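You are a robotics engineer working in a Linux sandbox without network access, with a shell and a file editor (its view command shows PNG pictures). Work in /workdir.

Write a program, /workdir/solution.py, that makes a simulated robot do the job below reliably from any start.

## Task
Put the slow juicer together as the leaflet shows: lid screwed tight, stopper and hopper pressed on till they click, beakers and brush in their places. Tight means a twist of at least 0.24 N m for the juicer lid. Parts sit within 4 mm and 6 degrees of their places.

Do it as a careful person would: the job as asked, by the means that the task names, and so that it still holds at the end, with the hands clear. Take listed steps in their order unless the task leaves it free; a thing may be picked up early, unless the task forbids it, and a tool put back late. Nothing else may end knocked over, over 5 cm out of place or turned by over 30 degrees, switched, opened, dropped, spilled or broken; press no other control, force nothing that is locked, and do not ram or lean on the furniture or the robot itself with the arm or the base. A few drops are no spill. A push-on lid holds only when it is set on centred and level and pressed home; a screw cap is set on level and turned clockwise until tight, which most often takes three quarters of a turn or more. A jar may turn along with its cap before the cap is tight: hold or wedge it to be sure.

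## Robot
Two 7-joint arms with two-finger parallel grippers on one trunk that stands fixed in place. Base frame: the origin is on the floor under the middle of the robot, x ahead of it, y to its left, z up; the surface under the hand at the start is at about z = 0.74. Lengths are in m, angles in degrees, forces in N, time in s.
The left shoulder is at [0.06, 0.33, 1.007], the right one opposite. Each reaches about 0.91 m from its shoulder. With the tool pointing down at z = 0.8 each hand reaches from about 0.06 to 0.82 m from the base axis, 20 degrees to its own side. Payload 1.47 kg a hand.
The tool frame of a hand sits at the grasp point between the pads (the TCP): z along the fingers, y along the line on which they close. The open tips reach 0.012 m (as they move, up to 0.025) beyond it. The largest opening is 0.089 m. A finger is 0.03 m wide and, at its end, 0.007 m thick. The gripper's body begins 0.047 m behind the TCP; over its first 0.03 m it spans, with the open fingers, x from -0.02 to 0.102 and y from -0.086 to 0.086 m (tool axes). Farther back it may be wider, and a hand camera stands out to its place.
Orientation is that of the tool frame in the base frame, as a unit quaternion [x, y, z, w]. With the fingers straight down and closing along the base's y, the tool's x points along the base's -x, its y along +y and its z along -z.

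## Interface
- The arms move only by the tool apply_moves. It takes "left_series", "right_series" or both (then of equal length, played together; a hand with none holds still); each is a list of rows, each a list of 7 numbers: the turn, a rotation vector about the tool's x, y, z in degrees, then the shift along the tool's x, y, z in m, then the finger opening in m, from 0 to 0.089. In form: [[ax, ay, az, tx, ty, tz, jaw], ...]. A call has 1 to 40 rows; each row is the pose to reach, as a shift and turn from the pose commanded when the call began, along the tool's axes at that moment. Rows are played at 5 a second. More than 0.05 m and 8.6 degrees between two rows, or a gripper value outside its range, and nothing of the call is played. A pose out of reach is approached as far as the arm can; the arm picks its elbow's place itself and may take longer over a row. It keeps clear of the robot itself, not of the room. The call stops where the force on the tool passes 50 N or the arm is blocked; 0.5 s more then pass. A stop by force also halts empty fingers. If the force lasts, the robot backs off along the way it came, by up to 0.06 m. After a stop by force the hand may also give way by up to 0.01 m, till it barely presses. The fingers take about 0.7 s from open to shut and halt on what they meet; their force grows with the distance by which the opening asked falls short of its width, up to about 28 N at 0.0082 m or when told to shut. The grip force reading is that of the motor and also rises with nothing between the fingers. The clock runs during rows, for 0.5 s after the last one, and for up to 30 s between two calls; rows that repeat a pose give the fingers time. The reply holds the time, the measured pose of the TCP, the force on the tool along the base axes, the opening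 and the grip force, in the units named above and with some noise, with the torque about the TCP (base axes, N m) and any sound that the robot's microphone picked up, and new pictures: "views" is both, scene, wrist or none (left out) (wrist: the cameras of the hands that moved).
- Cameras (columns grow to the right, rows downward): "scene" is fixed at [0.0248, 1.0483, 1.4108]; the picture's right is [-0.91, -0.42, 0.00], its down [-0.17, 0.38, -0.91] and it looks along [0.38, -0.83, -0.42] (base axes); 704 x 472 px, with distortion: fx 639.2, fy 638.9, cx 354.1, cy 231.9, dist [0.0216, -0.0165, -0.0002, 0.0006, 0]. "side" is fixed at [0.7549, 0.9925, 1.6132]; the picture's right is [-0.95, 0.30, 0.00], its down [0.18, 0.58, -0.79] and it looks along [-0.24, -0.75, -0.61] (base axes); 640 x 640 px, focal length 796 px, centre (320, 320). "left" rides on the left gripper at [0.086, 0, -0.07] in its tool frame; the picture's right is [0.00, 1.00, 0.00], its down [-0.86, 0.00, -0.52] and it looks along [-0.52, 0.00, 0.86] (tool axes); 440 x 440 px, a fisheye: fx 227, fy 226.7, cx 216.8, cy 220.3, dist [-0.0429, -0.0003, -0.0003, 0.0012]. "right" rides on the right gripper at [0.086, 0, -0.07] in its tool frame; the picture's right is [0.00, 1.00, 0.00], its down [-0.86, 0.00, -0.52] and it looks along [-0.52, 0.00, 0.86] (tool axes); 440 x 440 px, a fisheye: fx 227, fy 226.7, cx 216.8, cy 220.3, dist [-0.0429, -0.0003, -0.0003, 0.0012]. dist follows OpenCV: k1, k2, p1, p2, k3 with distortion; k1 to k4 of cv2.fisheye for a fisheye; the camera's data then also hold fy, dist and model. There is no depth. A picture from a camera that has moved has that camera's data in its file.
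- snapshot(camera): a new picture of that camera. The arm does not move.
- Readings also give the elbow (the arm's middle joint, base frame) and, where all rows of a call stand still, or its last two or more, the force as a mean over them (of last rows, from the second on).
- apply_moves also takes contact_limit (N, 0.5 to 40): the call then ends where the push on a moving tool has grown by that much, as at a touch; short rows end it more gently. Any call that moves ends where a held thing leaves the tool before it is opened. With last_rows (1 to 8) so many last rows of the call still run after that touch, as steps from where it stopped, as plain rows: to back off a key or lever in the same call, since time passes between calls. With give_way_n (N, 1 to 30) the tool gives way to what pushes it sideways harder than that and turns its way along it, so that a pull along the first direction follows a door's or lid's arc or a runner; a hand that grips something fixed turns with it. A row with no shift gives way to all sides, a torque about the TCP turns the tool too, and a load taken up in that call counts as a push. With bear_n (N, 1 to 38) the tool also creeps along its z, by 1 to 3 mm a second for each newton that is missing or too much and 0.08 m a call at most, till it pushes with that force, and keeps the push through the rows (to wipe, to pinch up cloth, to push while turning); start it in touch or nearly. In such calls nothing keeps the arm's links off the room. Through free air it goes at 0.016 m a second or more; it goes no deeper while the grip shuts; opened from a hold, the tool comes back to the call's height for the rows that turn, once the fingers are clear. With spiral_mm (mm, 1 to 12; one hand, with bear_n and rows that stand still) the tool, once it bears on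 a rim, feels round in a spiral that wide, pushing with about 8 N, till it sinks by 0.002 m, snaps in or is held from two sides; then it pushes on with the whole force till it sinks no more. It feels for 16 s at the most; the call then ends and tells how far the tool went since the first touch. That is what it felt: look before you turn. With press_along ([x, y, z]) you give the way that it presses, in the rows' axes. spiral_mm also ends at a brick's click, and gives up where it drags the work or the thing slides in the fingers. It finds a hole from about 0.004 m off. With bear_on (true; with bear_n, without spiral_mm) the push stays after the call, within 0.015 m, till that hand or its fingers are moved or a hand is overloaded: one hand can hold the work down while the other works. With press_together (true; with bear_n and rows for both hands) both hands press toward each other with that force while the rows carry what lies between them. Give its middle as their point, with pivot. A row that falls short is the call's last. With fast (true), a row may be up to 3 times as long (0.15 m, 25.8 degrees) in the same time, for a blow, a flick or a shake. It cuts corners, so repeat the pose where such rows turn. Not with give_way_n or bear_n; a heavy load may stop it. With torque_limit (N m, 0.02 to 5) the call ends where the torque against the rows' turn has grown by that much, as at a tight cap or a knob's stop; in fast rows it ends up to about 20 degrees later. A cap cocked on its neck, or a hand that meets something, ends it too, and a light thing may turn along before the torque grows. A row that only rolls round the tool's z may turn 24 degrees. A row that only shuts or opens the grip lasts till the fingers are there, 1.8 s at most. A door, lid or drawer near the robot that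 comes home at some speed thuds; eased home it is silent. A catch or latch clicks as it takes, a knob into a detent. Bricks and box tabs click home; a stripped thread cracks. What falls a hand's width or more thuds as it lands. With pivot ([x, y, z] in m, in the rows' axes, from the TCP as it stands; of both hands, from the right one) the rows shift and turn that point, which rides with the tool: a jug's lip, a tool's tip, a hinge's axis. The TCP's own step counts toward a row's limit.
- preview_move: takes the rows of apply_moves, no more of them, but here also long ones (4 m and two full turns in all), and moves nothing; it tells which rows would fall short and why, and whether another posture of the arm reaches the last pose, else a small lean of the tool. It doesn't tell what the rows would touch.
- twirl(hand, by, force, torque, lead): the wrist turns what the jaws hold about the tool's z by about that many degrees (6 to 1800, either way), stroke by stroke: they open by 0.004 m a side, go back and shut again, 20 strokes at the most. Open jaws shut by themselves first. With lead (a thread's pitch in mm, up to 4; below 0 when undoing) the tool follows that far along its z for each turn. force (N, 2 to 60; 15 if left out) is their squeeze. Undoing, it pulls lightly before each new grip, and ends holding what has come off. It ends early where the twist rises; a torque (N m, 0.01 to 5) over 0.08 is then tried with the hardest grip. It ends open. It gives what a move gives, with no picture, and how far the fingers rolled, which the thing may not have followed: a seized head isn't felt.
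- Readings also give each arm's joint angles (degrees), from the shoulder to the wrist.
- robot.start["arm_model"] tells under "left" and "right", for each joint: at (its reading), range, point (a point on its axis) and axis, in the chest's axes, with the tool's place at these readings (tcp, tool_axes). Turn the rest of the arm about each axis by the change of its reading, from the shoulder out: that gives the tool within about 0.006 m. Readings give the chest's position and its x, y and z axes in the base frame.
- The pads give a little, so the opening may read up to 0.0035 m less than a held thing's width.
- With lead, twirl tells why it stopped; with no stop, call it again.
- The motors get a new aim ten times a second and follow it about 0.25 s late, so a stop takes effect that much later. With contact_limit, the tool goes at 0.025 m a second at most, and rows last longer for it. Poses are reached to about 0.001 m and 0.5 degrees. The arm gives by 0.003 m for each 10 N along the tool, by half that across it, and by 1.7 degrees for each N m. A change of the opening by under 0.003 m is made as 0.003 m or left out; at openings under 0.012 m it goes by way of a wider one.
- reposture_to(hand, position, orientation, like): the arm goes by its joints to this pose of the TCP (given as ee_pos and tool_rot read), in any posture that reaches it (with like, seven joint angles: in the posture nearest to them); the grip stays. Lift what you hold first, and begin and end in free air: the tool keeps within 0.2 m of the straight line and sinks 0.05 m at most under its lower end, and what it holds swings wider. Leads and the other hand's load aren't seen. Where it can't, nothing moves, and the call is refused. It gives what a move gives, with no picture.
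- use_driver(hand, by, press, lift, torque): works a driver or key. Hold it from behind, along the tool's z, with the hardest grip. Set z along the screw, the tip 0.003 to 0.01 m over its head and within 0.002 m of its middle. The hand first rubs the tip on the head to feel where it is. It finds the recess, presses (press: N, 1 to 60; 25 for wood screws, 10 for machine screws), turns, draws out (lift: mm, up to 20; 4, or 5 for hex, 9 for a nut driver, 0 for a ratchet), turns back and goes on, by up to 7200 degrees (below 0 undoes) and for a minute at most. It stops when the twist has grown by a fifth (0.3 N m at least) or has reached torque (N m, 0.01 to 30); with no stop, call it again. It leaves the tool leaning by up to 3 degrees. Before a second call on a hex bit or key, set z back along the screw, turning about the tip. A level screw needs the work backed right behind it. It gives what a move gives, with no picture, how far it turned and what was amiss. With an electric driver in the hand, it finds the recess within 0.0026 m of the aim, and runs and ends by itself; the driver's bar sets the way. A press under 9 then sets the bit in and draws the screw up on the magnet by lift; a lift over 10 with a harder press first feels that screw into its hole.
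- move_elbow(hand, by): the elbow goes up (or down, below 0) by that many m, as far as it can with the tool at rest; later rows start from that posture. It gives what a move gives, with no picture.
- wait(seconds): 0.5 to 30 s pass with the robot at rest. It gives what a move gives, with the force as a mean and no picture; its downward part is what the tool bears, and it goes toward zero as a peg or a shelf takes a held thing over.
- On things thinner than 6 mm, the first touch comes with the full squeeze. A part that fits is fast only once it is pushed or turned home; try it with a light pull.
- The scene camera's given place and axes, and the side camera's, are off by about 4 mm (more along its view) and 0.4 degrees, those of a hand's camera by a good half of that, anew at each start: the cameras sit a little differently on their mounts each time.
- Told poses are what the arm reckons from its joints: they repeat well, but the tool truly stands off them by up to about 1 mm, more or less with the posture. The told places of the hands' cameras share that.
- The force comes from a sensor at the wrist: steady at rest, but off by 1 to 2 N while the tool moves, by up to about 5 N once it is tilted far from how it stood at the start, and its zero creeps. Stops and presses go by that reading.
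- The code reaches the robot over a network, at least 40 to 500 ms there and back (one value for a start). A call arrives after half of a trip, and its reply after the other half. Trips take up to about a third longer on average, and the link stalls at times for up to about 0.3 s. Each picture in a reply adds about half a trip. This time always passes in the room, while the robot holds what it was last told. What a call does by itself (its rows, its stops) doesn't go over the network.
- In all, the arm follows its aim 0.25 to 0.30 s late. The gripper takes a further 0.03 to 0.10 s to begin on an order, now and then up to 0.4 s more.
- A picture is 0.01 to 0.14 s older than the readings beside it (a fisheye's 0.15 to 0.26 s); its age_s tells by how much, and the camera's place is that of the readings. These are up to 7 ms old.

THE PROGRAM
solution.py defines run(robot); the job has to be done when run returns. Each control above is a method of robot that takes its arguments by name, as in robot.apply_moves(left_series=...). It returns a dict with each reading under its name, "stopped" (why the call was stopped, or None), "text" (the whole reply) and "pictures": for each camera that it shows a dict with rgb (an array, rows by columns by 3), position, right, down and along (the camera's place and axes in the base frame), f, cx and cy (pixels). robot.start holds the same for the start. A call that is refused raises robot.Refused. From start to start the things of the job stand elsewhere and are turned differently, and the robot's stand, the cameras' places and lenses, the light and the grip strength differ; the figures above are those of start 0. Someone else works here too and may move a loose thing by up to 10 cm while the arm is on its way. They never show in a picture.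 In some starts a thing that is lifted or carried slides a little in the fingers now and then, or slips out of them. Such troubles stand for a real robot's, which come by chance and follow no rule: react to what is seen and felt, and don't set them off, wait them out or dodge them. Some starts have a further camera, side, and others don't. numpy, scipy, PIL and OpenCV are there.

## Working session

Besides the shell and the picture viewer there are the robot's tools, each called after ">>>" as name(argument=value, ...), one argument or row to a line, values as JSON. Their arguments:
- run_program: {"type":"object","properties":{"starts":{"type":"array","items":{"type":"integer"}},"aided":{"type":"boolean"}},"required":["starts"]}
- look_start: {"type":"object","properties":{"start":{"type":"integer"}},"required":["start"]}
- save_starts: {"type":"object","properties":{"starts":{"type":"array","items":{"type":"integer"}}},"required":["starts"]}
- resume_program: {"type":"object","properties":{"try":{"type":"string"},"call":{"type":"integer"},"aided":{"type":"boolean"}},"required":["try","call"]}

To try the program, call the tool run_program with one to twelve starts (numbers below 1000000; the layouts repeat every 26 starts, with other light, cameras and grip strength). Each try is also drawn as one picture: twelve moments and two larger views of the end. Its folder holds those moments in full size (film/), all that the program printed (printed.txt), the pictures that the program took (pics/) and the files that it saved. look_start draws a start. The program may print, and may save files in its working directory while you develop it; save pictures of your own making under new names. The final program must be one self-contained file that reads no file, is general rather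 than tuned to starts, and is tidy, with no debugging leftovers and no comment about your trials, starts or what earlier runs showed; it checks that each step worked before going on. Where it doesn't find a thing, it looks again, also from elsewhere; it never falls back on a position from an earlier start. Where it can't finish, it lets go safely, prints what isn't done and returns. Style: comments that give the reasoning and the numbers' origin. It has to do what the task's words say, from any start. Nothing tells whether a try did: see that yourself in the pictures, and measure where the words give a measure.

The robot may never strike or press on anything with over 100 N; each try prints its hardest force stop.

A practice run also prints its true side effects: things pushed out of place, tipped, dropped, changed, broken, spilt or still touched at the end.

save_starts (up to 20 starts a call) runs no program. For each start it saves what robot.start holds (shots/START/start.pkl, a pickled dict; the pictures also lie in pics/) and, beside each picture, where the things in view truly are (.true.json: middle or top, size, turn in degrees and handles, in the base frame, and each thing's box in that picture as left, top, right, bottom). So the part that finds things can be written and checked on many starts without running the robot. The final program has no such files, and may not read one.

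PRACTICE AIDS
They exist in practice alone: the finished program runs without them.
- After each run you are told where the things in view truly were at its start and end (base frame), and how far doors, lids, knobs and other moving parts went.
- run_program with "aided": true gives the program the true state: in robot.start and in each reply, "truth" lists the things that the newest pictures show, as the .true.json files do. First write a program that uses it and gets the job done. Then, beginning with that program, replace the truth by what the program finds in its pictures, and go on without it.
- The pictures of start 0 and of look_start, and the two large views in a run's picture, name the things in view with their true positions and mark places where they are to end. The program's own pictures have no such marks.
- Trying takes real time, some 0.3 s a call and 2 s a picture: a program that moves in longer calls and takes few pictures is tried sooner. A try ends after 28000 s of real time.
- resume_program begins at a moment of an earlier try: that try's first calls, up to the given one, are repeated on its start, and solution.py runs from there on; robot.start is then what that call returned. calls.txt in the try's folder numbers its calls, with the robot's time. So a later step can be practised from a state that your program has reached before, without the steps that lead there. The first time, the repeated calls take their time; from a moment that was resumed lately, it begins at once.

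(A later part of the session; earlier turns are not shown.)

```bash
cd /workdir && cat src/68_scout.py src/70_job.py
```

```text
# ---------------------------------------------------------------------------
# Keeping what is known of the room true to the pictures
# ---------------------------------------------------------------------------

CELLS = np.array(list(product(np.arange(0.21, 1.0, CELL), np.arange(-0.63, 0.64, CELL),
                              [TABLE + CELL / 2])))
# Large and plain parts come first, as those found tell what they hide of the others.
FINDING_ORDER = (BASE, BOWL, WIPER, PULP, STRAINER, LID, HOPPER, AUGER, JUICE, PUSHER, SIEVE,
                 BRUSH, STOPPER)


def in_place(part, T, seat):
    """Within the task's 4 mm and 6 degrees, less a little for what the cameras miss."""
    off = inverse(seat) @ T
    return (norm(middle_of(part, T) - middle_of(part, seat)) < 3.5 * MM and tilt_of(off) < 5.5
            and (part is not BOWL or abs(yaw_of(off)) < 5.5))


class Scout:
    def __init__(self, world, arms, planner):
        self.world, self.arms, self.planner = world, arms, planner

    def scene(self, without):
        """The (solid, pose) of all that can hide something."""
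        return self.world.things(without) + [(arm.held.solid, arm.T @ arm.hold)
                                             for arm in self.arms if arm.held not in (None, without)]

    # -- taking pictures

    def look_from(self, tools, cost, arms):
        clear = self.world.hand_gap(tools, hand_balls(OPEN)) > 0.02
        options = self.planner.options(tools[:, None], np.where(clear, cost, np.inf),
                                       [arm for arm in arms if not arm.held])
        return [self.planner.begin(options, OPEN)[0].look()] if options else []

    def tour(self, arm):
        """Four views of the arm's half of the table, its camera to a different side in each."""
        side, views, heights = -arm.inward, [], np.array([0.29, 0.37])
        for x, y, yaw in ((0.42, 0.16, 90), (0.44, 0.2, 180), (0.62, 0.2, 270), (0.64, 0.2, 45)):
            tools = [shift(x, side * y, TABLE + up) @ turn("z", side * yaw) @ POINT_DOWN for up in heights]
            views += self.look_from(np.array(tools), 30 * heights, [arm])
        return views

    def look_at(self, point, views):
        """The views, and one more of a point from a side that they have not seen it from."""
        tools = np.array([shift(*point[:2], max(point[2], TABLE + 0.05) + up) @ spin
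                          @ shift(x=-out) @ POINT_DOWN
                          for spin in SPINS[::2] for up in (0.1, 0.2, 0.3) for out in (0.04, 0.15)])
        eyes = carry(tools, CAMERA_AT)[:, 0]
        cost = 8 * norm(eyes - point)
        for view in views:
            cost += 3 * np.maximum(0, unit(eyes - point) @ unit(view.eye - point)) ** 8
        for solid, T in self.world.things():
            local = carry(inverse(T), np.vstack([point, eyes]))
            cost += [3 * solid.hides(local[:1], eye)[0] for eye in local[1:]]
        return views + self.look_from(tools, cost, self.arms)

    # -- the first look round

    def find_room(self, views):
        """The wall, from the line where the table meets it, and the leaflet, from its outline."""
        line = np.linspace((0.25, 0, TABLE), (0.8, 0, TABLE), 60)
        ys = np.arange(-0.8, -0.4, 0.002)
        support = sum(view.support(line, np.tile([1.0, 0, 0], (len(line), 1)), small(twist(y=ys / MM)))
                      for view in views)
        self.world.wall = ys[np.flatnonzero(support > 0.6 * support.max())[-1]]
        poses = small(twist(steps(100, 5), steps(250, 5))) @ standing(0.8, 0) @ LEAFLET_LEAN
        T = poses[np.argmax(edge_score(views, LEAFLET, poses[len(poses) // 2], poses))]
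        self.world.leaflet = fit(views, LEAFLET, T, [], pose(T[:3, 3]), twist(5, 5, about_z=2))[0]

    def cells(self):
        """Those before the wall and not behind the leaflet."""
        _, y, z = carry(inverse(self.world.leaflet), CELLS).T
        return CELLS[(CELLS[:, 1] > self.world.wall - CELL / 2) & ((z > -CELL / 2) | (abs(y) > 0.17))]

    def find_parts(self, tours):
        world, views = self.world, sum(tours.values(), [])
        for arm, tour in tours.items():
            arm.mount = np.median([rough_mount(view) for view in tour], 0)
            for view in tour:
                view.remount(arm.mount)
        self.find_room(views)
        fresh = views
        for part in FINDING_ORDER:
            if seen := Search(part, views, fresh, world.things()).on_table(self.cells(), part.rests[:1]):
                fresh = [view.without([(part.solid, seen.T)], world.things()) for view in fresh]
                world.at[part] = seen.T
            else:
                world.lost[part] = standing(0.5, 0)
        for arm, tour in tours.items():
            arm.mount = calibrate(tour, arm.mount, world.things())
        for part, T in world.at.items():
            world.at[part] = sight_resting(views, part, T, self.scene(part), 2).T
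        world.fitted = {BASE} & set(world.at)

    def survey(self):
        self.world.wall = self.arms[1].chain.shoulder[1] - 0.16      # until it is seen, keep close in
        self.find_parts({arm: self.tour(arm) for arm in self.arms})

    # -- parts that are where they were

    def measure(self, views, part, reach):
        """Measure a part anew, to within some mm. One that is not there counts as lost."""
        T = self.world.at[part]
        seen = sight_resting(views, part, T, self.scene(part), reach)
        if seen.sure:
            self.world.move(part, seen.T)
        else:
            self.world.lose(part, T)
        return seen.sure

    def confirm(self, view, part, reach):
        if not self.measure([view], part, reach):
            raise Setback(f"the {part.name} is not where it was")

    def showing(self, views, part, share):
        """The views that show so much of a part from close by."""
        P = carry(self.world.at[part], part.solid.points)
        return [view for view in views
                if norm(P - view.eye).min() < 0.35 and view.shows(P, self.scene(part)).mean() > share]

    def review(self, views, but=None):
        """Measure all that stands on the table and shows well. Tells whether it was all there."""
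        loose = [part for part in self.world.at if part is BASE or part not in self.world.fitted]
        return all([self.measure(good, part, 2) for part in loose
                    if part is not but and (good := self.showing(views, part, 0.75))])

    def see_held(self, arm, view):
        """Measure how the part sits in the fingers. It can slide and swing between the pads."""
        part, loose = arm.held, arm.grip.by_wall
        spins = 1 if loose or part.period or tilt_of(arm.hold) < 170 else 0
        seen = sight_either([view], part, arm.T @ arm.hold, self.scene(part), arm.T @ arm.grip.pivot,
                            twist(0.8, 0.8, 0.5, 1.5 if loose else 0.7, 1, 2 * spins),
                            twist(2.5, 1, 6, 5 if loose else 1.5, 7, (4 if loose else 2) * spins))
        if seen.sure:
            arm.hold = inverse(arm.T) @ seen.T

    # -- parts in their places

    def sight_seated(self, views, part, T):
        spins = 1 if part.period else 0
        return sight_either(views, part, T, self.scene(part), pose(middle_of(part, T)),
                            twist(1.2, 1.2, 0.7, 1, 1, 3 * spins), twist(4, 4, 9, 7, 7, 8 * spins))

    def settle(self, part, T):
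        """Note where a part has been seen, and whether that is its place."""
        world = self.world
        world.lost.pop(part, None)
        world.missing.discard(part)
        world.at[part] = T
        if part is BASE:
            world.fitted.add(part)
        elif part.host in world.fitted:
            seat = shift(z=part.proud / 2) @ world.seat(part)
            if in_place(part, T, seat):
                world.at[part] = shift(*middle_of(part, T)[:2], seat[2, 3]) @ turn("z", yaw_of(T))
                world.fitted.add(part)

    def check_place(self, view, part, T):
        """See whether a part that was let go at T is in its place; in doubt, from a second side."""
        views = [view]
        for again in (False, True):
            if again:
                views = self.look_at(carry(T, part.solid.height * UP)[0], views)
            if (seen := self.sight_seated(views, part, T)).sure:
                self.settle(part, seen.T)
                if part in self.world.fitted:
                    return
        if not seen.sure:
            self.world.lose(part, T)
        raise Setback(f"the {part.name} is not in its place")

    # -- lost parts

    def seek(self, views, part, point, radius):
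        """A sighting of a part near a point: in its place, on the table, or anyhow on the rest."""
        world, others = self.world, self.scene(part)
        search = Search(part, views, [view.without(others, others) for view in views], others)
        cells = self.cells()[norm((self.cells() - point)[:, :2]) < radius]
        seen = None
        if part.host in world.fitted:
            seen = search.likeliest([world.seat(part)], twist(2, 2, 2, 2, 2, 5))
        seen = seen or search.on_table(cells, part.rests)
        if not seen and part is not BASE:
            cells = np.vstack([cells + level * CELL * UP for level in range(6)])
            seen = search.anyhow(cells[world.gaps(cells, part.solid.size + CELL / 2) < 0])
        return seen

    def hunt(self, part):
        """Look for a lost part in ever wider circles. In falling it may have moved others."""
        point, views = middle_of(part, self.world.lost[part]), []
        for radius, looks in ((0.2, 3), (0.35, 2), (2.0, 0)):
            for _ in range(looks):
                views = self.look_at(point, views)
            if not looks:
                views = [view for arm in self.arms for view in self.tour(arm)]
            self.review(views)
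            if views and (seen := self.seek(views, part, point, radius)):
                return self.settle(part, seen.T)
        self.world.missing.add(part)
        raise Setback(f"the {part.name} is nowhere to be seen")


# ---------------------------------------------------------------------------
# The job
# ---------------------------------------------------------------------------

TRIES = 9                                 # for each part
TOUCH = 4                                 # N; the force reading wanders by 2 N on the move
FEEL = 2 * MM                             # a row this short ends gently at a touch
LID_TORQUE = 0.38                         # N m: the 0.24 asked for, and half as much again
LID_PITCH = 4                             # mm a turn: the lid sinks 2 mm in its half turn


class Job:
    def __init__(self, robot):
        self.robot, self.world = robot, World()
        self.arms = [Arm(robot, side, self.world) for side in ("left", "right")]
        self.arms[0].other, self.arms[1].other = self.arms[::-1]
        self.planner = Planner(self.world, self.arms)
        self.scout = Scout(self.world, self.arms, self.planner)
        self.fastened = set()
        self.misses = 0                   # tries at putting a part with the present grip

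    # -- taking and letting go

    def enter(self, arm, tool):
        """Bring the open fingers round a part, feeling for anything in their way."""
        if not arm.move(tool @ shift(z=-BACK), tool, contact_limit=TOUCH + 2):
            arm.move(arm.aim @ shift(z=-BACK))
            raise Setback("the fingers met something")

    def leave(self, arm, jaw):
        if arm.held:
            self.world.at[arm.held], arm.held = arm.T @ arm.hold, None
        arm.set_jaw(jaw)
        arm.move(arm.aim @ shift(z=-BACK), step=0.012)

    def lift(self, part, option):
        world, grip = self.world, option.grip
        arm, k = self.planner.begin([option], grip.open)
        view = arm.look()
        self.scout.confirm(view, part, 6)
        if not self.scout.review([view], but=part):
            raise Setback("something has been moved")
        back = world.at[part] @ grip.tools[k] @ shift(z=-BACK)
        if apart(back, arm.aim)[0] > 0.03:
            arm.move(back, contact_limit=TOUCH + 2)
            self.scout.confirm(arm.look(), part, 4)
        self.enter(arm, world.at[part] @ grip.tools[k])
        arm.set_jaw(0)
        if not max(grip.width - 7 * MM, grip.width / 2) < arm.width < grip.width + 7 * MM:
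            self.leave(arm, grip.open)
            raise Setback(f"the fingers missed the {part.name}")
        T = world.at.pop(part)
        arm.held, arm.grip, arm.hold, self.misses = part, grip, inverse(arm.T) @ T, 0
        arm.move(shift(z=rise_from(part, T)) @ arm.aim, step=7 * MM)
        return arm

    def take(self, part):
        """Take a part so that it can go on its seat, setting it down for new grips if need be."""
        for _ in range(3):
            option, place = self.planner.first_move(part)
            if option is None:
                break
            arm = self.lift(part, option)
            if place is None:
                return arm
            self.set_aside(arm, [place])
        self.world.lose(part, self.world.at[part])
        raise Setback(f"no hand can get at the {part.name}")

    def hover(self, arm, target, spin_cost, height):
        """Carry the held part to a height over a target. Gives the spin chosen, or None."""
        planner, tools = self.planner, target @ SPINS @ inverse(arm.hold)
        paths, cost = planner.grip_visits(arm.held, arm.grip, target, shift(z=2 * MM) @ tools)
        paths[:, -1] = shift(z=height) @ tools
        paths, cost = paths[:, ::-1], cost + spin_cost
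        if not (options := planner.options(paths, cost, [arm])):
            return None
        arm.other.rest()
        k, way = planner.carriage(arm, paths, cost, [option.index for option in options])
        if way is None:
            _, k = planner.begin(options, 0)
        elif not arm.move(*way):
            arm.move(shift(z=LOW) @ arm.aim)
            raise Setback(f"the {arm.held.name} met something on its way")
        return SPINS[k]

    def set_aside(self, arm, places=()):
        part = arm.held
        for place in (*places, *self.world.places_aside(part)):
            spin = self.hover(arm, shift(z=SET_DOWN) @ place, aside_costs(part, place), LOW - SET_DOWN)
            if spin is not None:
                self.scout.see_held(arm, arm.look())
                tool = place @ spin @ inverse(arm.hold)
                arm.move(shift(z=0.02) @ tool, shift(z=-0.01) @ tool, step=FEEL, contact_limit=TOUCH)
                self.leave(arm, arm.grip.open)
                self.world.at[part] = place @ spin
                return
        raise Setback(f"no way to set the {part.name} down")

    def put(self, arm):
        world, part = self.world, arm.held

        def tool():
            return shift(z=part.proud + part.drop) @ world.seat(part) @ spin @ inverse(arm.hold)

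        def stuck():
            return arm.T[2, 3] - tool()[2, 3] > 3.5 * MM

        self.misses += 1
        free = part.free - part.drop
        for _ in range(3):
            spin = self.hover(arm, shift(z=part.proud + part.drop) @ world.seat(part), spin_costs(part), free)
            if spin is None:
                raise Setback(f"the {part.name} sits askew in the fingers")
            # Part and host are measured in one picture, so the camera's own error drops out.
            before, view = tool(), arm.look()
            self.scout.see_held(arm, view)
            self.scout.confirm(view, part.host, 2)
            if np.less(apart(before, tool()), (4 * MM, 4)).all():
                break
        arm.clicked = False
        arm.move(shift(z=free - 8 * MM) @ tool())
        if arm.move(shift(z=part.meets - part.drop + 6 * MM) @ tool(), contact_limit=TOUCH):
            arm.move(shift(z=0 if part.drop else -5 * MM) @ tool(), step=FEEL, contact_limit=TOUCH)
        if stuck():
            self.scout.see_held(arm, arm.look())
        if stuck():
            arm.bear_down(4)
        if stuck():
            arm.bear_down(6, spiral_mm=4)
        if stuck():
            arm.move(shift(z=free + tool()[2, 3] - arm.T[2, 3]) @ arm.aim, step=0.008)
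            raise Setback(f"the {part.name} does not go down")
        if arm.clicked:
            self.fastened |= {part} & {STOPPER, HOPPER}
        self.leave(arm, arm.grip.open)
        self.scout.check_place(arm.look(), part, shift(z=part.proud) @ world.seat(part) @ spin)

    # -- fastening

    def touch(self, arm, tool):
        arm.move(shift(z=0.012) @ tool, contact_limit=TOUCH)
        if arm.move(shift(z=-8 * MM) @ tool, step=FEEL, contact_limit=TOUCH - 1):
            self.leave(arm, arm.jaw)
            raise Setback("the fingertips found nothing to press on")

    def press_home(self, arm, tool):
        """Press harder and harder until it clicks; push fits take up to about 35 N."""
        arm.clicked = False
        self.touch(arm, tool)
        for newtons in (12, 20, 29, 38):
            if not arm.clicked:
                arm.bear_down(newtons)
        self.leave(arm, arm.jaw)
        if not arm.clicked:
            raise Setback("no click was heard")

    def press_stopper(self):
        """The spout overhangs the base, so the other hand holds the bowl's far side down."""
        planner = self.planner
        presses, press_cost = planner.touch_visits(STOPPER, ON_STOPPER)
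        holds, hold_cost = planner.touch_visits(BOWL, ON_BOWL)
        hold_cost -= ON_BOWL.tools[:, 0, 3] / 0.02              # the longer the lever, the better
        pairs = []
        for press in planner.options(presses, press_cost, self.arms):
            pairs += [(press, hold) for hold in planner.options(holds, hold_cost, [press.arm.other], press.q)[:1]]
            if len(pairs) == 8:
                break
        if not pairs:
            raise Setback("there is no room for both hands")
        press, hold = min(pairs, key=lambda pair: pair[0].cost + pair[1].cost)
        planner.begin([hold], 0)
        press.arm.set_jaw(0)
        press.arm.travel(press.q)
        self.touch(hold.arm, holds[hold.index, 2])
        try:
            # 38 N at 22 mm outside the bowl's foot is matched by 15 N even at its side.
            hold.arm.bear_down(15, bear_on=True)
            self.press_home(press.arm, presses[press.index, 2])
        finally:
            self.leave(hold.arm, 0)
        return press.arm

    def press_hopper(self):
        paths, cost = self.planner.touch_visits(HOPPER, ON_HOPPER)
        arm, k = self.planner.begin(self.planner.options(paths, cost, self.arms), ON_HOPPER.jaw)
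        self.scout.confirm(arm.look(), HOPPER, 2)
        self.press_home(arm, self.world.at[HOPPER] @ ON_HOPPER.tools[k])
        return arm

    def screw_lid(self):
        """Turn the lid clockwise by its chute; the lug in the base's fork holds the bowl."""
        grip = LID.grips[0]
        tools = grip.tools[grip.rank == 0]                      # those along the lid's axis
        paths = visits(self.world.at[LID] @ tools, grip.open)
        options = self.planner.options(paths, np.zeros(len(paths)), self.arms)
        arm, k = self.planner.begin(options, grip.open)
        self.scout.confirm(arm.look(), LID, 2)
        self.enter(arm, self.world.at[LID] @ tools[k])
        # The second call tries the twist once more with a fresh grip, after any play has gone.
        for by in (720, 45):
            arm.call("twirl", None, hand=arm.side, by=by, torque=LID_TORQUE, lead=LID_PITCH)
        tight, arm.jaw = "rose to the torque" in arm.text, arm.width
        self.leave(arm, grip.open)
        if not tight:
            raise Setback("the lid did not come tight")
        return arm

    def turn_brush(self):
        """Turn the standing brush by its head until the bristles face as in the leaflet."""
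        world, grip = self.world, BRUSH_HEAD
        tools, rank = grip.tools[::6], grip.rank[::6]           # pads on the head's flat sides
        for _ in range(4):
            T = world.at[BRUSH]
            wrong = yaw_of(inverse(world.seat(BRUSH)) @ T)
            if abs(wrong) < 3:
                break
            for angle in (-wrong, -wrong / 2):
                arc = np.array([turn("z", angle * k / 4) for k in range(1, 5)])
                turned = T @ arc @ tools[:, None]
                paths = np.hstack([visits(T @ tools, grip.open)[:, :3], turned,
                                   turned[:, -1:] @ shift(z=-BACK)])
                cost = self.planner.hand_cost(BRUSH, paths, grip.open, grip.open) + rank
                if options := self.planner.options(paths, cost, self.arms):
                    break
            arm, k = self.planner.begin(options, grip.open)
            self.enter(arm, paths[k, 2])
            arm.set_jaw(0)
            turned = arm.move(*paths[k, 3:-1], contact_limit=2 * TOUCH)
            world.at[BRUSH] = T @ turn("z", angle if turned else yaw_of(inverse(T) @ arm.T @ inverse(tools[k])))
            self.leave(arm, grip.open)
            self.scout.check_place(arm.look(), BRUSH, world.at[BRUSH])

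    # -- the whole

    def assemble(self, part):
        """One try at bringing a part home, from whatever state things are in."""
        world = self.world
        for lost in (BASE, *STEPS):
            if lost in world.lost and (lost not in world.missing or lost in (BASE, part)):
                self.scout.hunt(lost)
        holder = next((arm for arm in self.arms if arm.held), None)
        if holder and (holder.held is not part or self.misses >= 2):
            holder = self.set_aside(holder)
        if part not in world.fitted:
            self.fastened.discard(part)
            self.put(holder or self.take(part))
        fasten = {STOPPER: self.press_stopper, LID: self.screw_lid, HOPPER: self.press_hopper}.get(part)
        if fasten and part not in self.fastened:
            arm = fasten()
            self.fastened.add(part)
            world.fitted.discard(part)
            self.scout.check_place(arm.look(), part, world.at[part])
            world.at[part][2, 3] = world.seat(part)[2, 3]
        if part is BRUSH:
            self.turn_brush()
        self.fastened.add(part)

    def undone(self):
        return [part for part in STEPS if part not in self.world.fitted & self.fastened]

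    def attempt(self, action, *arguments):
        try:
            action(*arguments)
        except (Setback, self.robot.Refused) as setback:
            print(f"Setback: {setback}")

    def run(self):
        self.scout.survey()
        tries = Counter()
        while (undone := self.undone()) and tries[undone[0]] < TRIES:
            self.planner.whim = max(0, tries[undone[0]] - 1)
            tries[undone[0]] += 1
            self.attempt(self.assemble, undone[0])
        for arm in self.arms:
            if arm.held:
                self.attempt(self.set_aside, arm)
            self.attempt(arm.rest)
        if undone:
            print("Not done:", ", ".join(part.name for part in undone))
        else:
            print("The juicer is put together.")


def run(robot):
    Job(robot).run()
```

```bash
cd /workdir && cat dev/hooks.py dev/fake.py dev/p1.py dev/show.py dev/sv.py dev/ed.py dev/pr.sh dev/ev.sh dev/stat.py dev/moved.py dev/resume.py
```

```text
# ===== DEV HOOKS =====
import pickle, sys, time, traceback
np.set_printoptions(precision=1, suppress=True, linewidth=200)
TRUE_NAME = {'base': 'juicer base'}
ALL = {p.name: p for p in (BASE,) + STEPS}
LOG = []
STATE = {'truth': None, 'n': 0, 'pic': 0, 't': 0, 'job': None}
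OFFS = {'juicing bowl': (-0.0015, 0.0095), 'cleaning brush': (0, 0.0035), 'auger': (0.0005, 0.00085)}
def true_of(part, truth=None):
    for t in (truth or STATE['truth'] or []):
        if t['name'] == TRUE_NAME.get(part.name, part.name): return t
def centre_of(part, T):
    return carry(T, np.array([*OFFS.get(part.name, (0, 0)), part.solid.height / 2]))[0]
def true_pose(part, t):
    T = turn('z', t['yaw'])
    if part is BRUSH and t['tilt'] > 45: T = T @ turn('x', -90) @ turn('z', 90)
    T[:3, 3] = t['centre'] - centre_of(part, T)
    return T
def descr(part, T):
    c = centre_of(part, T); t = true_of(part)
    s = f"c={c*1e3} yaw={yaw_of(T):.1f} tilt={tilt_of(T):.1f}"
    if t: s += f" | err={(c-t['centre'])*1e3} tyaw={t['yaw']} ttilt={t['tilt']}"
    return s
class Spy:
    def __init__(s, r): s.r = r; s.start = r.start; s.Refused = r.Refused
    def __getattr__(s, name):
        def call(**kw):
            try: rep = getattr(s.r, name)(**kw); STATE['n'] += 1
            except s.Refused as e:
                print('REFUSED', name, e, {k: np.round(v, 3).tolist() if isinstance(v, list) else v for k, v in kw.items()}); raise
            STATE['t'] = rep.get('time', STATE['t'])
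            if name == 'snapshot':
                STATE['truth'] = rep.get('truth'); return rep
            side = kw.get('hand') or ('left' if 'left_series' in kw else 'right' if 'right_series' in kw else STATE.get('side', 'left')); STATE['side'] = side
            extra = [l for l in rep['text'].split('\n') if l and not l.startswith(('time', 'left_', 'right_', 'chest', 'pictures')) and 'joints allow' not in l]
            opts = {k: (len(v) if k.endswith('series') else v) for k, v in kw.items() if k not in ('hand', 'position', 'orientation', 'like', 'press_along', 'seconds')}
            print(f"    #{STATE['n']} t={rep['time']:.1f} {name[:5]} {side[0]} p={np.array(rep[side+'_ee_pos'])*1e3} F={rep[side+'_wrist_force']} M={rep[side+'_torque']} w={rep[side+'_width']*1e3:.1f} q={np.round(rep[side+'_joint angles']).astype(int).tolist()} {opts} {extra or ''}")
            return rep
        return call
def wrap_method(cls, name, after):
    f = getattr(cls, name)
    def g(self, *a, **k):
        t = time.process_time(); r = f(self, *a, **k); after(self, r, time.process_time() - t, *a); return r
    setattr(cls, name, g)
def _look(arm, view, dt, *a):
    w = arm.world
    LOG.append(dict(n=STATE['n'], side=arm.side, tool=arm.T, jaw=arm.width, mount=arm.mount, truth=STATE['truth'], at={p.name: T for p, T in w.at.items()},
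                    held=arm.held and arm.held.name, hold=arm.hold, fitted=[p.name for p in w.fitted], lost={p.name: T for p, T in w.lost.items()}, wall=w.wall, leaflet=w.leaflet,
                    mounts={a.side: a.mount for a in (arm, arm.other)}, jaws={a.side: a.jaw for a in (arm, arm.other)}, cam={k: v for k, v in view.picture.items() if k != 'rgb'}))
def brief(p, r): return f"{p.name} s={r.score:.2f} n={r.count} {'' if r.sure else 'UNSURE '}{descr(p, r.T)}"
def wrap_fn(name, after):
    f = globals()[name]
    def g(*a, **k):
        r = f(*a, **k); after(r, sys._getframe(1 + (sys._getframe(1).f_code.co_name == 'measure')).f_code.co_name, *a); return r
    globals()[name] = g
def install():
    wrap_method(Arm, 'look', _look)
    wrap_fn('sight_resting', lambda r, by, v, p, *a: print(f"  {by} {brief(p, r)}"))
    wrap_fn('sight_either', lambda r, by, v, p, T, *a: by != "examine" and print(f"  {by} {brief(p, r)} d={apart(T, r.T)[0]*1e3:.1f}"))
    wrap_method(Planner, 'first_move', lambda j, r, dt, p: print(f"PLAN {p.name} " + (f"cost={r[0].cost:.1f} {r[0].arm.side} grip={p.grips.index(r[0].grip)} pitch={180-tilt_of(r[0].grip.tools[r[0].index]):.0f}" + ('' if r[1] is None else f" RELAY {r[1][:2,3]*1e3} tilt={tilt_of(r[1]):.0f}") if r[0] else 'none') + f" {dt:.1f}s"))
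    wrap_method(Planner, 'carriage', lambda j, r, dt, *a: r[1] is None and print("PLAN carriage none"))
    wrap_method(Search, 'examine', lambda j, r, dt, *a: print(f"  search {brief(j.part, r[1])} merit={r[0]:.2f}"))
    wrap_method(Scout, 'find_room', lambda j, r, dt, *a: print(f"ROOM wall={j.world.wall:.3f} leaflet={j.world.leaflet[:2,3]*1e3} {yaw_of(j.world.leaflet):.1f}"))
    wrap_method(Scout, 'hunt', lambda j, r, dt, p: print(f"HUNT {p.name} {descr(p, j.world.at[p])} {dt:.0f}s"))
def restore(job, l):
    w = job.world; w.at = {ALL[n]: T for n, T in l['at'].items()}; w.fitted = {ALL[n] for n in l['fitted']}; w.wall, w.leaflet = l['wall'], l['leaflet']
    STATE['n'] = l['n']; job.fastened = set(w.fitted); w.lost = {ALL[n]: T for n, T in l.get('lost', {}).items()}
    for a in job.arms:
        a.mount, a.jaw = l['mounts'][a.side], l['jaws'][a.side]
        if a.side == l['side'] and l['held']: a.held, a.hold = ALL[l['held']], l['hold']
    return job.arms[l['side'] == 'right']
RESUME = None
_run = run
def run(robot):
    install()
    try:
        spy = Spy(robot)
        if RESUME:
            l, st = pickle.loads(__import__('base64').b64decode(RESUME))
            spy.start = {**st, **robot.wait(seconds=0.5)}; job = Job(spy); arm = restore(job, l); STATE['n'] += 1
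            go_on(job, arm)
        else:
            _run(spy)
    except Exception:
        print(traceback.format_exc())
    try: pickle.dump([robot.snapshot(camera=c).get('truth') for c in ('scene', 'right')], open('end.pkl', 'wb'))
    except Exception: pass
    pickle.dump(LOG, open('log.pkl', 'wb'))
    print('cpu', time.process_time()); print(' ' * 2600)
# kinematic stand-in for the robot: tests the planner offline
import sys,glob; sys.path.insert(0,'/workdir/dev')
from common import truth,start,sheet,loadpics
for f in sorted(glob.glob('/workdir/src/*.py'))+['/workdir/dev/hooks.py']: exec(compile(open(f).read(),f,'exec'))
class Fake:
    class Refused(Exception): pass
    def __init__(s,n):
        s.start=start(n); s.K={k:Chain(s.start,k) for k in ('left','right')}; s.q={k:s.K[k].rest for k in s.K}; s.w={k:OPEN for k in s.K}; s.t=0; s.job=None; s.calls=0
    def T(s,k): return s.K[k].forward(s.q[k][None])[0][0]
    def rep(s):
        r=dict(stopped=None,text='',time=s.t); s.calls+=1
        for k in s.K:
            T=s.T(k); r.update({k+'_ee_pos':T[:3,3],k+'_tool_rot':Rotation.from_matrix(T[:3,:3]).as_quat(),k+'_joint angles':np.degrees(s.q[k]),k+'_width':s.w[k],k+'_wrist_force':[0,0,0],k+'_torque':[0,0,0]})
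        return r
    def wait(s,seconds): s.t+=seconds; return s.rep()
    def reposture_to(s,hand,position,orientation,like):
        s.t+=1.2+np.abs(np.radians(like)-s.q[hand]).max()/0.9; s.q[hand]=np.radians(like); return s.rep()
    def twirl(s,**kw): s.t+=15; return dict(s.rep(),text='rose to the torque')
    def apply_moves(s,**kw):
        for k in s.K:
            if k+'_series' in kw:
                T=s.T(k)
                for row in kw[k+'_series']:
                    q,ok=s.K[k].solve(s.q[k][None],(T@small(np.r_[row[3:6],np.radians(row[:3])]))[None],rounds=9); s.q[k]=q[0]; s.t+=0.2
                    if not ok[0]: print('   !! short')
                    s.w[k]=max(row[6],s.part.grip.width if row[6]==0 and s.part else 0)
        s.t+=0.5; return dict(s.rep(),stopped='touch' if kw.get('contact_limit')==3 else None,text='heard: snap' if kw.get('bear_n',0)>10 else '')
def make(n):
    r=Fake(n); j=Job(r); tr=truth(n)
    for p in ALL.values():
        t=true_of(p,tr)
        if t:
            j.world.at[p]=T=true_pose(p,t)
            if p is not BRUSH: T[2,3]=TABLE
    y=[t for t in tr if t['name']=='juicer leaflet']
    y=y[0]['centre'][1] if y else {15:-.08,19:-.08,13:-.13,14:-.13,22:-.13}.get(n,-.03)
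    j.world.leaflet=standing(0.815,y)@LEAFLET_LEAN; j.world.wall=y-0.47
    j.world.fitted.add(BASE)
    return r,j

class Seen:
    def __init__(s,views,part,T,*a): s.T=T; s.sure=True; s.merit=1
def blind():
    Arm.look=lambda s:None; globals().update(sight_resting=Seen,sight_either=Seen); Scout.confirm_near=lambda *a:None
exec(open('/workdir/dev/fake.py').read()); blind()
wrap_method(Job,'lift',lambda j,arm,dt,p,o: out.append(f"{p.name.split()[-1][:3]}:{arm.side[0]}{180-tilt_of(p.grip.tools[o[0].index]):.0f}/{o[0].cost:.0f}"))
for n in map(int,sys.argv[1:]) if len(sys.argv)>1 else range(26):
    r,j=make(n); out=[]; t0=time.time()
    for p in STEPS:
        r.part=p
        if p not in j.world.at: out.append(p.name[-4:]+':?'); j.world.at[p]=j.world.seat(p); j.world.fitted.add(p)
        try: j.assemble(p)
        except Setback as e:
            out.append(f'[{p.name}: {e}]')
            for a in j.arms: a.held=None
            j.world.at[p]=j.world.seat(p); j.world.fitted.add(p); j.world.lost={}
    print(n,' '.join(out),f'T={r.t:.0f} calls={r.calls} cpu={time.time()-t0:.0f}',flush=True)
# show.py run i j k ... : wrist pictures (index into the run's log) with the believed edges drawn
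import sys,glob; sys.path.insert(0,'/workdir/dev')
from common import truth,start,sheet,loadpics
for f in sorted(glob.glob('/workdir/src/*.py'))+['/workdir/dev/hooks.py']: exec(compile(open(f).read(),f,'exec'))
import json
def load(run):
    run,_,st=str(run).partition('.')
    d=glob.glob(f'/workdir/runs/{int(run):03d}_start{st or "*"}')[0]; L=pickle.load(open(d+'/log.pkl','rb'))
    fs=[f for f in sorted(glob.glob(d+'/pics/*.png')) if f.endswith(('left.png','right.png'))]
    pos=[np.array(json.load(open(f[:-4]+'.json'))['position']) for f in fs]; i=0
    for l in L:
        while i<len(fs) and norm(pos[i]-l['cam']['position'])>2e-4: i+=1
        l['file']=fs[i] if i<len(fs) else None; i+=1
    return L
def view_of(l,mount=None):
    return View(dict(l['cam'],rgb=cv2.imread(l['file'])[...,::-1].copy()),l['mount'] if mount is None else mount,l['tool'],hand_balls(l['jaw']))
def scene_of(l):
    at={ALL[n]:T for n,T in l['at'].items()}
    if l['held']: at[ALL[l['held']]]=l['tool']@l['hold']
    return at
def draw(v,at,parts=None,k=1.5,focus=None,size=None,mask=True):
    size=size or int(440*k); c=np.array([220,220.])
    if focus is not None:
        a=v.project(carry(at[focus],focus.solid.points)); c=(a.min(0)+a.max(0))/2; k=size/((a.max(0)-a.min(0)).max()+24)
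    M=np.array([[-k,0,size/2+k*c[0]],[0,-k,size/2+k*c[1]]])
    im=cv2.warpAffine(v.picture['rgb'][...,::-1],M,(size,size),flags=cv2.INTER_CUBIC); im=(255*(im/255.)**0.75).astype(np.uint8)
    if mask: cv2.drawContours(im,cv2.findContours(np.uint8(cv2.warpAffine(v.usable,M,(size,size))>.5),cv2.RETR_LIST,cv2.CHAIN_APPROX_NONE)[0],-1,(255,0,255))
    for p in (at if parts is None else parts):
        P,D=v.edges(p.solid,at[p],[(o.solid,T) for o,T in at.items() if o is not p])
        if len(P):
            for q in v.project(carry(at[p],P))@M[:,:2].T+M[:,2]: cv2.circle(im,(int(round(q[0]*8)),int(round(q[1]*8))),6,(0,255,255),-1,cv2.LINE_AA,3)
    return im
if __name__=='__main__' and sys.argv[0].endswith('show.py'):
    L=load(sys.argv[1]); ims=[]
    for i in map(int,sys.argv[2:]):
        l=L[i]; im=draw(view_of(l),scene_of(l),k=1.4); cv2.putText(im,f"{i%len(L)} #{l['n']}",(4,16),0,0.6,(0,255,0)); ims.append(im)
    sheet(ims,min(3,len(ims)))
# sv.py RUN.START ... : the survey, offline
exec(open('/workdir/dev/show.py').read())
class A: held=None
def survey(run):
    L=load(run)[:8]; tr=[t for l in L for t in l['truth']]; w=World(); arms={s:A() for s in ('left','right')}; sc=Scout(w,list(arms.values()),None); t0=time.time(); EX.clear()
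    sc.find_parts({a:[view_of(l,np.zeros(6)) for l in L if l['side']==s] for s,a in arms.items()}); out=[]
    for p in FINDING_ORDER:
        t=true_of(p,tr); err=lambda T:norm(centre_of(p,T)-t['centre'])*1e3
        good=max([m for q,m,s in EX if q is p and err(s.T)<8],default=0); bad=max([m for q,m,s in EX if q is p and err(s.T)>=8],default=0)
        out.append(f"{p.name.split()[0 if 'beaker' in p.name else -1][:4]} {good:.2f}"+(f"({bad:.2f})" if bad else '')+(f" e{err(w.at[p]):.1f}"+(f" y{wrap(yaw_of(w.at[p])-t['yaw'],p.period):.0f}" if p.period and p is not BRUSH else '')+(f" TILT{tilt_of(w.at[p]):.0f}" if abs(tilt_of(w.at[p])-t['tilt'])>1.5 else '') if p in w.at else ' MISSED'))
    print(run,'; '.join(out),*[a.mount[:3]*1e3 for a in arms.values()],f'{time.time()-t0:.0f}s',flush=True)
EX=[]; wrap_method(Search,'examine',lambda j,r,dt,*a:EX.append((j.part,*r)))
for run in sys.argv[1:]: survey(run)
def sub(f,a,b,n=1):
    import glob
    f=glob.glob(f'/workdir/src/{f}*')[0] if f[:2].isdigit() else '/workdir/'+f
    s=open(f).read(); assert s.count(a)>=1,(f,a); assert n==0 or s.count(a)==n,(f,a,s.count(a)); open(f,'w').write(s.replace(a,b))
def span(f,a,z,b):
    """replace from the start of a up to (not including) z"""
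    import glob
    f=glob.glob(f'/workdir/src/{f}*')[0] if f[:2].isdigit() else '/workdir/'+f
    s=open(f).read(); assert s.count(a)==1,(f,a,s.count(a)); i=s.index(a); j=s.index(z,i+1) if z else len(s); open(f,'w').write(s[:i]+b+s[j:])
#!/bin/sh
# pr.sh RUN START : compact print-out
sed -e 's/ q=\[[^]]*\]//; s/_series//; s/: the force on the tool changed by as much as was asked.*/ TOUCH/; s/; the commanded pose[^]]*//; s/  */ /g; s/contact_limit/cl/; s/'"'"'\(left\|right\)'"'"': //' /workdir/runs/$(printf %03d $1)_start${2:-*}/printed.txt | sed "s/'size': [^]]*\], //g; s/'name': //g; s/, 'foot_top_z'[^}]*//g"
#!/bin/sh
# ev.sh RUN START : events only
/workdir/dev/pr.sh $1 $2 | grep -v '^ search' | grep -E 'UNSURE|Setback|HUNT|REFUSED|ROOM|Not done|together|Trace|Error|heard|stopped|cpu|PLAN.*none' | sed 's/ yaw=[-0-9.]* / /; s/M=\[[^]]*\] //' | cut -c1-${3:-190}
# stat.py RUN... : score and error statistics of the fits in the print-outs
import sys,re,glob,numpy as np
from collections import defaultdict
R=defaultdict(list)
for run in sys.argv[1:]:
  for f in glob.glob(f'/workdir/runs/{int(run):03d}_start*/printed.txt'):
    for line in open(f):
        m=re.match(r'  (\w+) ([a-z ]+) s=([-\d.]+) (n)=(\d+).* tilt=([\d.]+) \| err=\[([^]]*)\] tyaw=\S+ ttilt=(\d+)',line)
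        if m and m[1]!='search': R[m[2],m[1]].append((float(m[3]),0,int(m[5]),np.linalg.norm(np.array(m[7].split(),float)),abs(float(m[6])-float(m[8]))))
for part in sorted({k[0] for k in R}):
    out=[]
    for k in sorted(R):
        if k[0]==part:
            a=np.array(R[k]); g=a[a[:,3]<6]; b=a[a[:,3]>=6]
            out.append(f"{k[1][:8]} {len(g)}:"+(f" s {g[:,0].min():.2f}-{np.median(g[:,0]):.2f} e {np.median(g[:,3]):.1f}-{g[:,3].max():.1f}" if len(g) else '')+(f" BAD {len(b)}: s<={b[:,0].max():.2f}" if len(b) else ''))
    print(part,'|',' | '.join(out).replace('0.','.'))
# moved.py RUN START : changes of true poses between looks, for parts not held
import sys,glob,pickle,numpy as np
d=glob.glob(f'/workdir/runs/{int(sys.argv[1]):03d}_start{sys.argv[2]}')[0]; L=pickle.load(open(d+'/log.pkl','rb'))
last={}
for i,l in enumerate(L):
    for t in l['truth'] or []:
        n=t['name']
        if n in('bee guard','feeder flower'): continue
        if n in last:
            j,u,h=last[n]; dd=np.linalg.norm(np.subtract(t['centre'],u['centre']))
            if (dd>0.004 or abs((t['yaw']-u['yaw']+180)%360-180)>8) and not any(m['held']==n for m in L[j:i+1]):
                print(f"looks {j}(#{L[j]['n']})->{i}(#{l['n']}) {n} {u['centre']} {u['yaw']} -> {t['centre']} {t['yaw']} tilt {t['tilt']} d={dd*1e3:.0f}")
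        last[n]=(i,t,l['held'])
# resume.py RUN CALL extra.py : dev build that goes on from the look with that call number; extra.py defines go_on(job, arm)
import sys,glob,pickle,base64,os
d=glob.glob(f'/workdir/runs/{int(sys.argv[1]):03d}_*')[0]; L=pickle.load(open(d+'/log.pkl','rb'))
l=[l for l in L if l['n']==int(sys.argv[2])][0]
st=pickle.load(open(f"/workdir/shots/{int(''.join(c for c in d.split('start')[1].split('_')[0] if c.isdigit()))%26}/start.pkl",'rb')); st={k:st[k] for k in ('arm_model','chest position','chest axes')}
os.system(f'/workdir/dev/build.sh dev {sys.argv[3]}')
open('/workdir/solution.py','a').write(f"\nRESUME = {base64.b64encode(pickle.dumps((l,st)))!r}\n")
```

View /workdir/start0/pics/000_side.png

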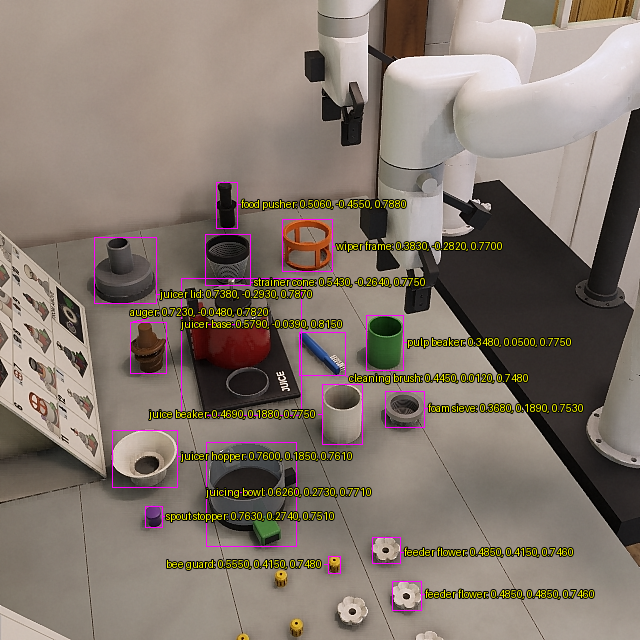

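```bash
cd /workdir && cat dev/common.py | head -70; ls runs; cat shots/0/pics/*side.true.json | head -c 2500
```

```text
import json,glob,pickle,numpy as np,cv2
def truth(s):
    T={}
    for f in glob.glob(f'/workdir/shots/{s}/pics/*.true.json'):
        for t in json.load(open(f))['things']:
            T[(t['name'],tuple(t['centre']))]=t
    return list(T.values())
def start(s): return pickle.load(open(f'/workdir/shots/{s}/start.pkl','rb'))
def project(cam,P):
    P=np.asarray(P,float); d=P-cam['position']
    x=d@cam['right']; y=d@cam['down']; z=d@cam['along']
    fy=cam.get('fy',cam['f'])
    if cam.get('model')=='fisheye':
        r=np.hypot(x,y)+1e-12; th=np.arctan2(r,z); k=cam['dist']; t2=th*th
        td=th*(1+t2*(k[0]+t2*(k[1]+t2*(k[2]+t2*k[3]))))
        u=td*x/r; v=td*y/r
    else:
        u=x/z; v=y/z
        if 'dist' in cam:
            k=cam['dist']; r2=u*u+v*v; g=1+r2*(k[0]+r2*(k[1]+r2*k[4]))
            u,v=u*g+2*k[2]*u*v+k[3]*(r2+2*u*u), v*g+k[2]*(r2+2*v*v)+2*k[3]*u*v
    return np.stack([cam['cx']+cam['f']*u,cam['cy']+fy*v],-1)
def ray(cam,uv):
    uv=np.asarray(uv,float); fy=cam.get('fy',cam['f'])
    u=(uv[...,0]-cam['cx'])/cam['f']; v=(uv[...,1]-cam['cy'])/fy
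    if cam.get('model')=='fisheye':
        td=np.hypot(u,v)+1e-12; th=td.copy(); k=cam['dist']
        for _ in range(10):
            t2=th*th; th=td/(1+t2*(k[0]+t2*(k[1]+t2*(k[2]+t2*k[3]))))
        x=np.sin(th)*u/td; y=np.sin(th)*v/td; z=np.cos(th)
    else:
        x,y=u,v
        if 'dist' in cam:
            k=cam['dist']
            for _ in range(8):
                r2=x*x+y*y; g=1+r2*(k[0]+r2*(k[1]+r2*k[4]))
                x,y=(u-2*k[2]*x*y-k[3]*(r2+2*x*x))/g,(v-k[2]*(r2+2*y*y)-2*k[3]*x*y)/g
        z=np.ones_like(x)
    d=np.multiply.outer(x,cam['right'])+np.multiply.outer(y,cam['down'])+np.multiply.outer(z,cam['along'])
    return d/np.linalg.norm(d,axis=-1,keepdims=True)
def onplane(cam,uv,z):
    d=ray(cam,uv); t=(z-cam['position'][2])/d[...,2]
    return cam['position']+d*np.asarray(t)[...,None]
def tri(obs):
    A=np.zeros((3,3));b=np.zeros(3)
    for cam,uv in obs:
        d=ray(cam,uv); M=np.eye(3)-np.outer(d,d); A+=M; b+=M@cam['position']
    return np.linalg.solve(A,b)
def loadpics(run,cams=('left','right')):
    out=[]
    for f in sorted(glob.glob(f'/workdir/runs/{run}*/pics/*.png')):
        if not any(f.endswith(c+'.png') for c in cams): continue
        c=json.load(open(f[:-4]+'.json'))
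        for k in ('position','right','down','along'): c[k]=np.array(c[k])
        c['rgb']=cv2.imread(f)[...,::-1].copy(); c['file']=f; c['name']=f.split('/')[-1][:-4]
        out.append(c)
    return out
def topview(cam,z=0.74,x0=-0.1,x1=1.2,y0=-0.8,y1=0.7,res=0.002,grid=0.1):
    xs=np.arange(x1,x0,-res); ys=np.arange(y1,y0,-res)
    Y,X=np.meshgrid(ys,xs); uv=project(cam,np.stack([X,Y,np.full_like(X,z)],-1)).astype(np.float32)
    im=cv2.remap(cam['rgb'],uv[...,0],uv[...,1],cv2.INTER_CUBIC)[...,::-1].copy()
    if grid:
        for x in np.arange(np.ceil(x0/grid)*grid,x1,grid):
            r=int(round((x1-x)/res)); cv2.line(im,(0,r),(im.shape[1],r),(0,200,200),1); cv2.putText(im,f'{x:.2f}',(0,r-2),0,0.4,(0,255,255))
        for y in np.arange(np.ceil(y0/grid)*grid,y1,grid):
            r=int(round((y1-y)/res)); cv2.line(im,(r,0),(r,im.shape[0]),(0,200,200),1); cv2.putText(im,f'{y:.2f}',(r+1,10),0,0.4,(0,255,255))
    return im
def sheet(ims,n,name='v/a.png'):
    h=max(i.shape[0] for i in ims); w=max(i.shape[1] for i in ims)
    ims=[cv2.copyMakeBorder(i,0,h-i.shape[0],0,w-i.shape[1],0) for i in ims]
002_start1
004_start5
005_start5
006_start14
007_start14
008_start0
009_start0
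010_start0
011_start0
012_start0
013_start0
014_start0
015_start0
016_start0
017_start0
018_start1
018_start2
018_start3
018_start4
{"time_s": 0.0, "things": [{"name": "juicer base", "centre": [0.579, -0.039, 0.815], "size": [0.28, 0.155, 0.151], "yaw": -92.0, "tilt": 0, "foot_top_z": [0.74, 0.891], "box": [181, 278, 301, 415]}, {"name": "juice beaker", "centre": [0.469, 0.188, 0.775], "size": [0.058, 0.058, 0.07], "yaw": -171.0, "tilt": 0, "foot_top_z": [0.74, 0.81], "box": [322, 384, 362, 444]}, {"name": "pulp beaker", "centre": [0.348, 0.05, 0.775], "size": [0.058, 0.058, 0.07], "yaw": 163.0, "tilt": 0, "foot_top_z": [0.74, 0.81], "box": [366, 315, 403, 370]}, {"name": "foam sieve", "centre": [0.368, 0.189, 0.753], "size": [0.059, 0.059, 0.027], "yaw": -131.0, "tilt": 0, "foot_top_z": [0.74, 0.767], "box": [385, 391, 424, 427]}, {"name": "juicing bowl", "centre": [0.626, 0.273, 0.771], "size": [0.169, 0.123, 0.062], "yaw": 99.0, "tilt": 0, "foot_top_z": [0.74, 0.802], "box": [206, 442, 296, 546]}, {"name": "wiper frame", "centre": [0.383, -0.282, 0.77], "size": [0.096, 0.096, 0.061], "yaw": -125.0, "tilt": 0, "foot_top_z": [0.74, 0.801], "box": [282, 219, 332, 271]}, {"name": "strainer cone", "centre": [0.543, -0.264, 0.775], "size": [0.082, 0.082, 0.071], "yaw": -95.0, "tilt": 0, "foot_top_z": [0.74, 0.811], "box": [205, 234, 250, 285]}, {"name": "auger", "centre": [0.723, -0.048, 0.782], "size": [0.062, 0.063, 0.084], "yaw": 81.0, "tilt": 0, "foot_top_z": [0.74, 0.824], "box": [130, 322, 166, 373]}, {"name": "food pusher", "centre": [0.506, -0.455, 0.788], "size": [0.043, 0.043, 0.096], "yaw": -152.0, "tilt": 0, "foot_top_z": [0.74, 0.836], "box": [216, 182, 237, 228]}, {"name": "cleaning brush", "centre": [0.445, 0.012, 0.748], "size": [0.016, 0.023, 0.112], "yaw":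 20.0, "tilt": 90, "foot_top_z": [0.74, 0.756], "box": [299, 332, 345, 375]}, {"name": "spout stopper", "centre": [0.763, 0.274, 0.751], "size": [0.021, 0.021, 0.022], "yaw": 85.0, "tilt": 0, "foot_top_z": [0.74, 0.762], "box": [145, 506, 162, 527]}, {"name": "juicer lid", "centre": [0.738, -0.293, 0.787], "size": [0.112, 0.112, 0.095], "yaw": -92.0, "tilt": 0, "foot_top_z": [0.74, 0.835], "box": [94, 237, 156, 303]}, {"name": "juicer hopper", "centre": [0.76, 0.185, 0.761], "size": [0.09, 0.09, 0.042], "yaw": 90.0, "tilt": 0, "foot_top_z": [0.74, 0.782], "box": [112, 430, 177, 487]}, {"name": "feeder flower", "centre": [0.485, 0.415, 0.746], "size": [0.035, 0.033, 0.013], "yaw": -44.0, "tilt": 0, "foot_top_z": [0.74, 0.753], "box": [372, 537, 400, 563]}, {"name": "bee guard", "centre": [0.555, 0.415, 0.748], "size": [0
```

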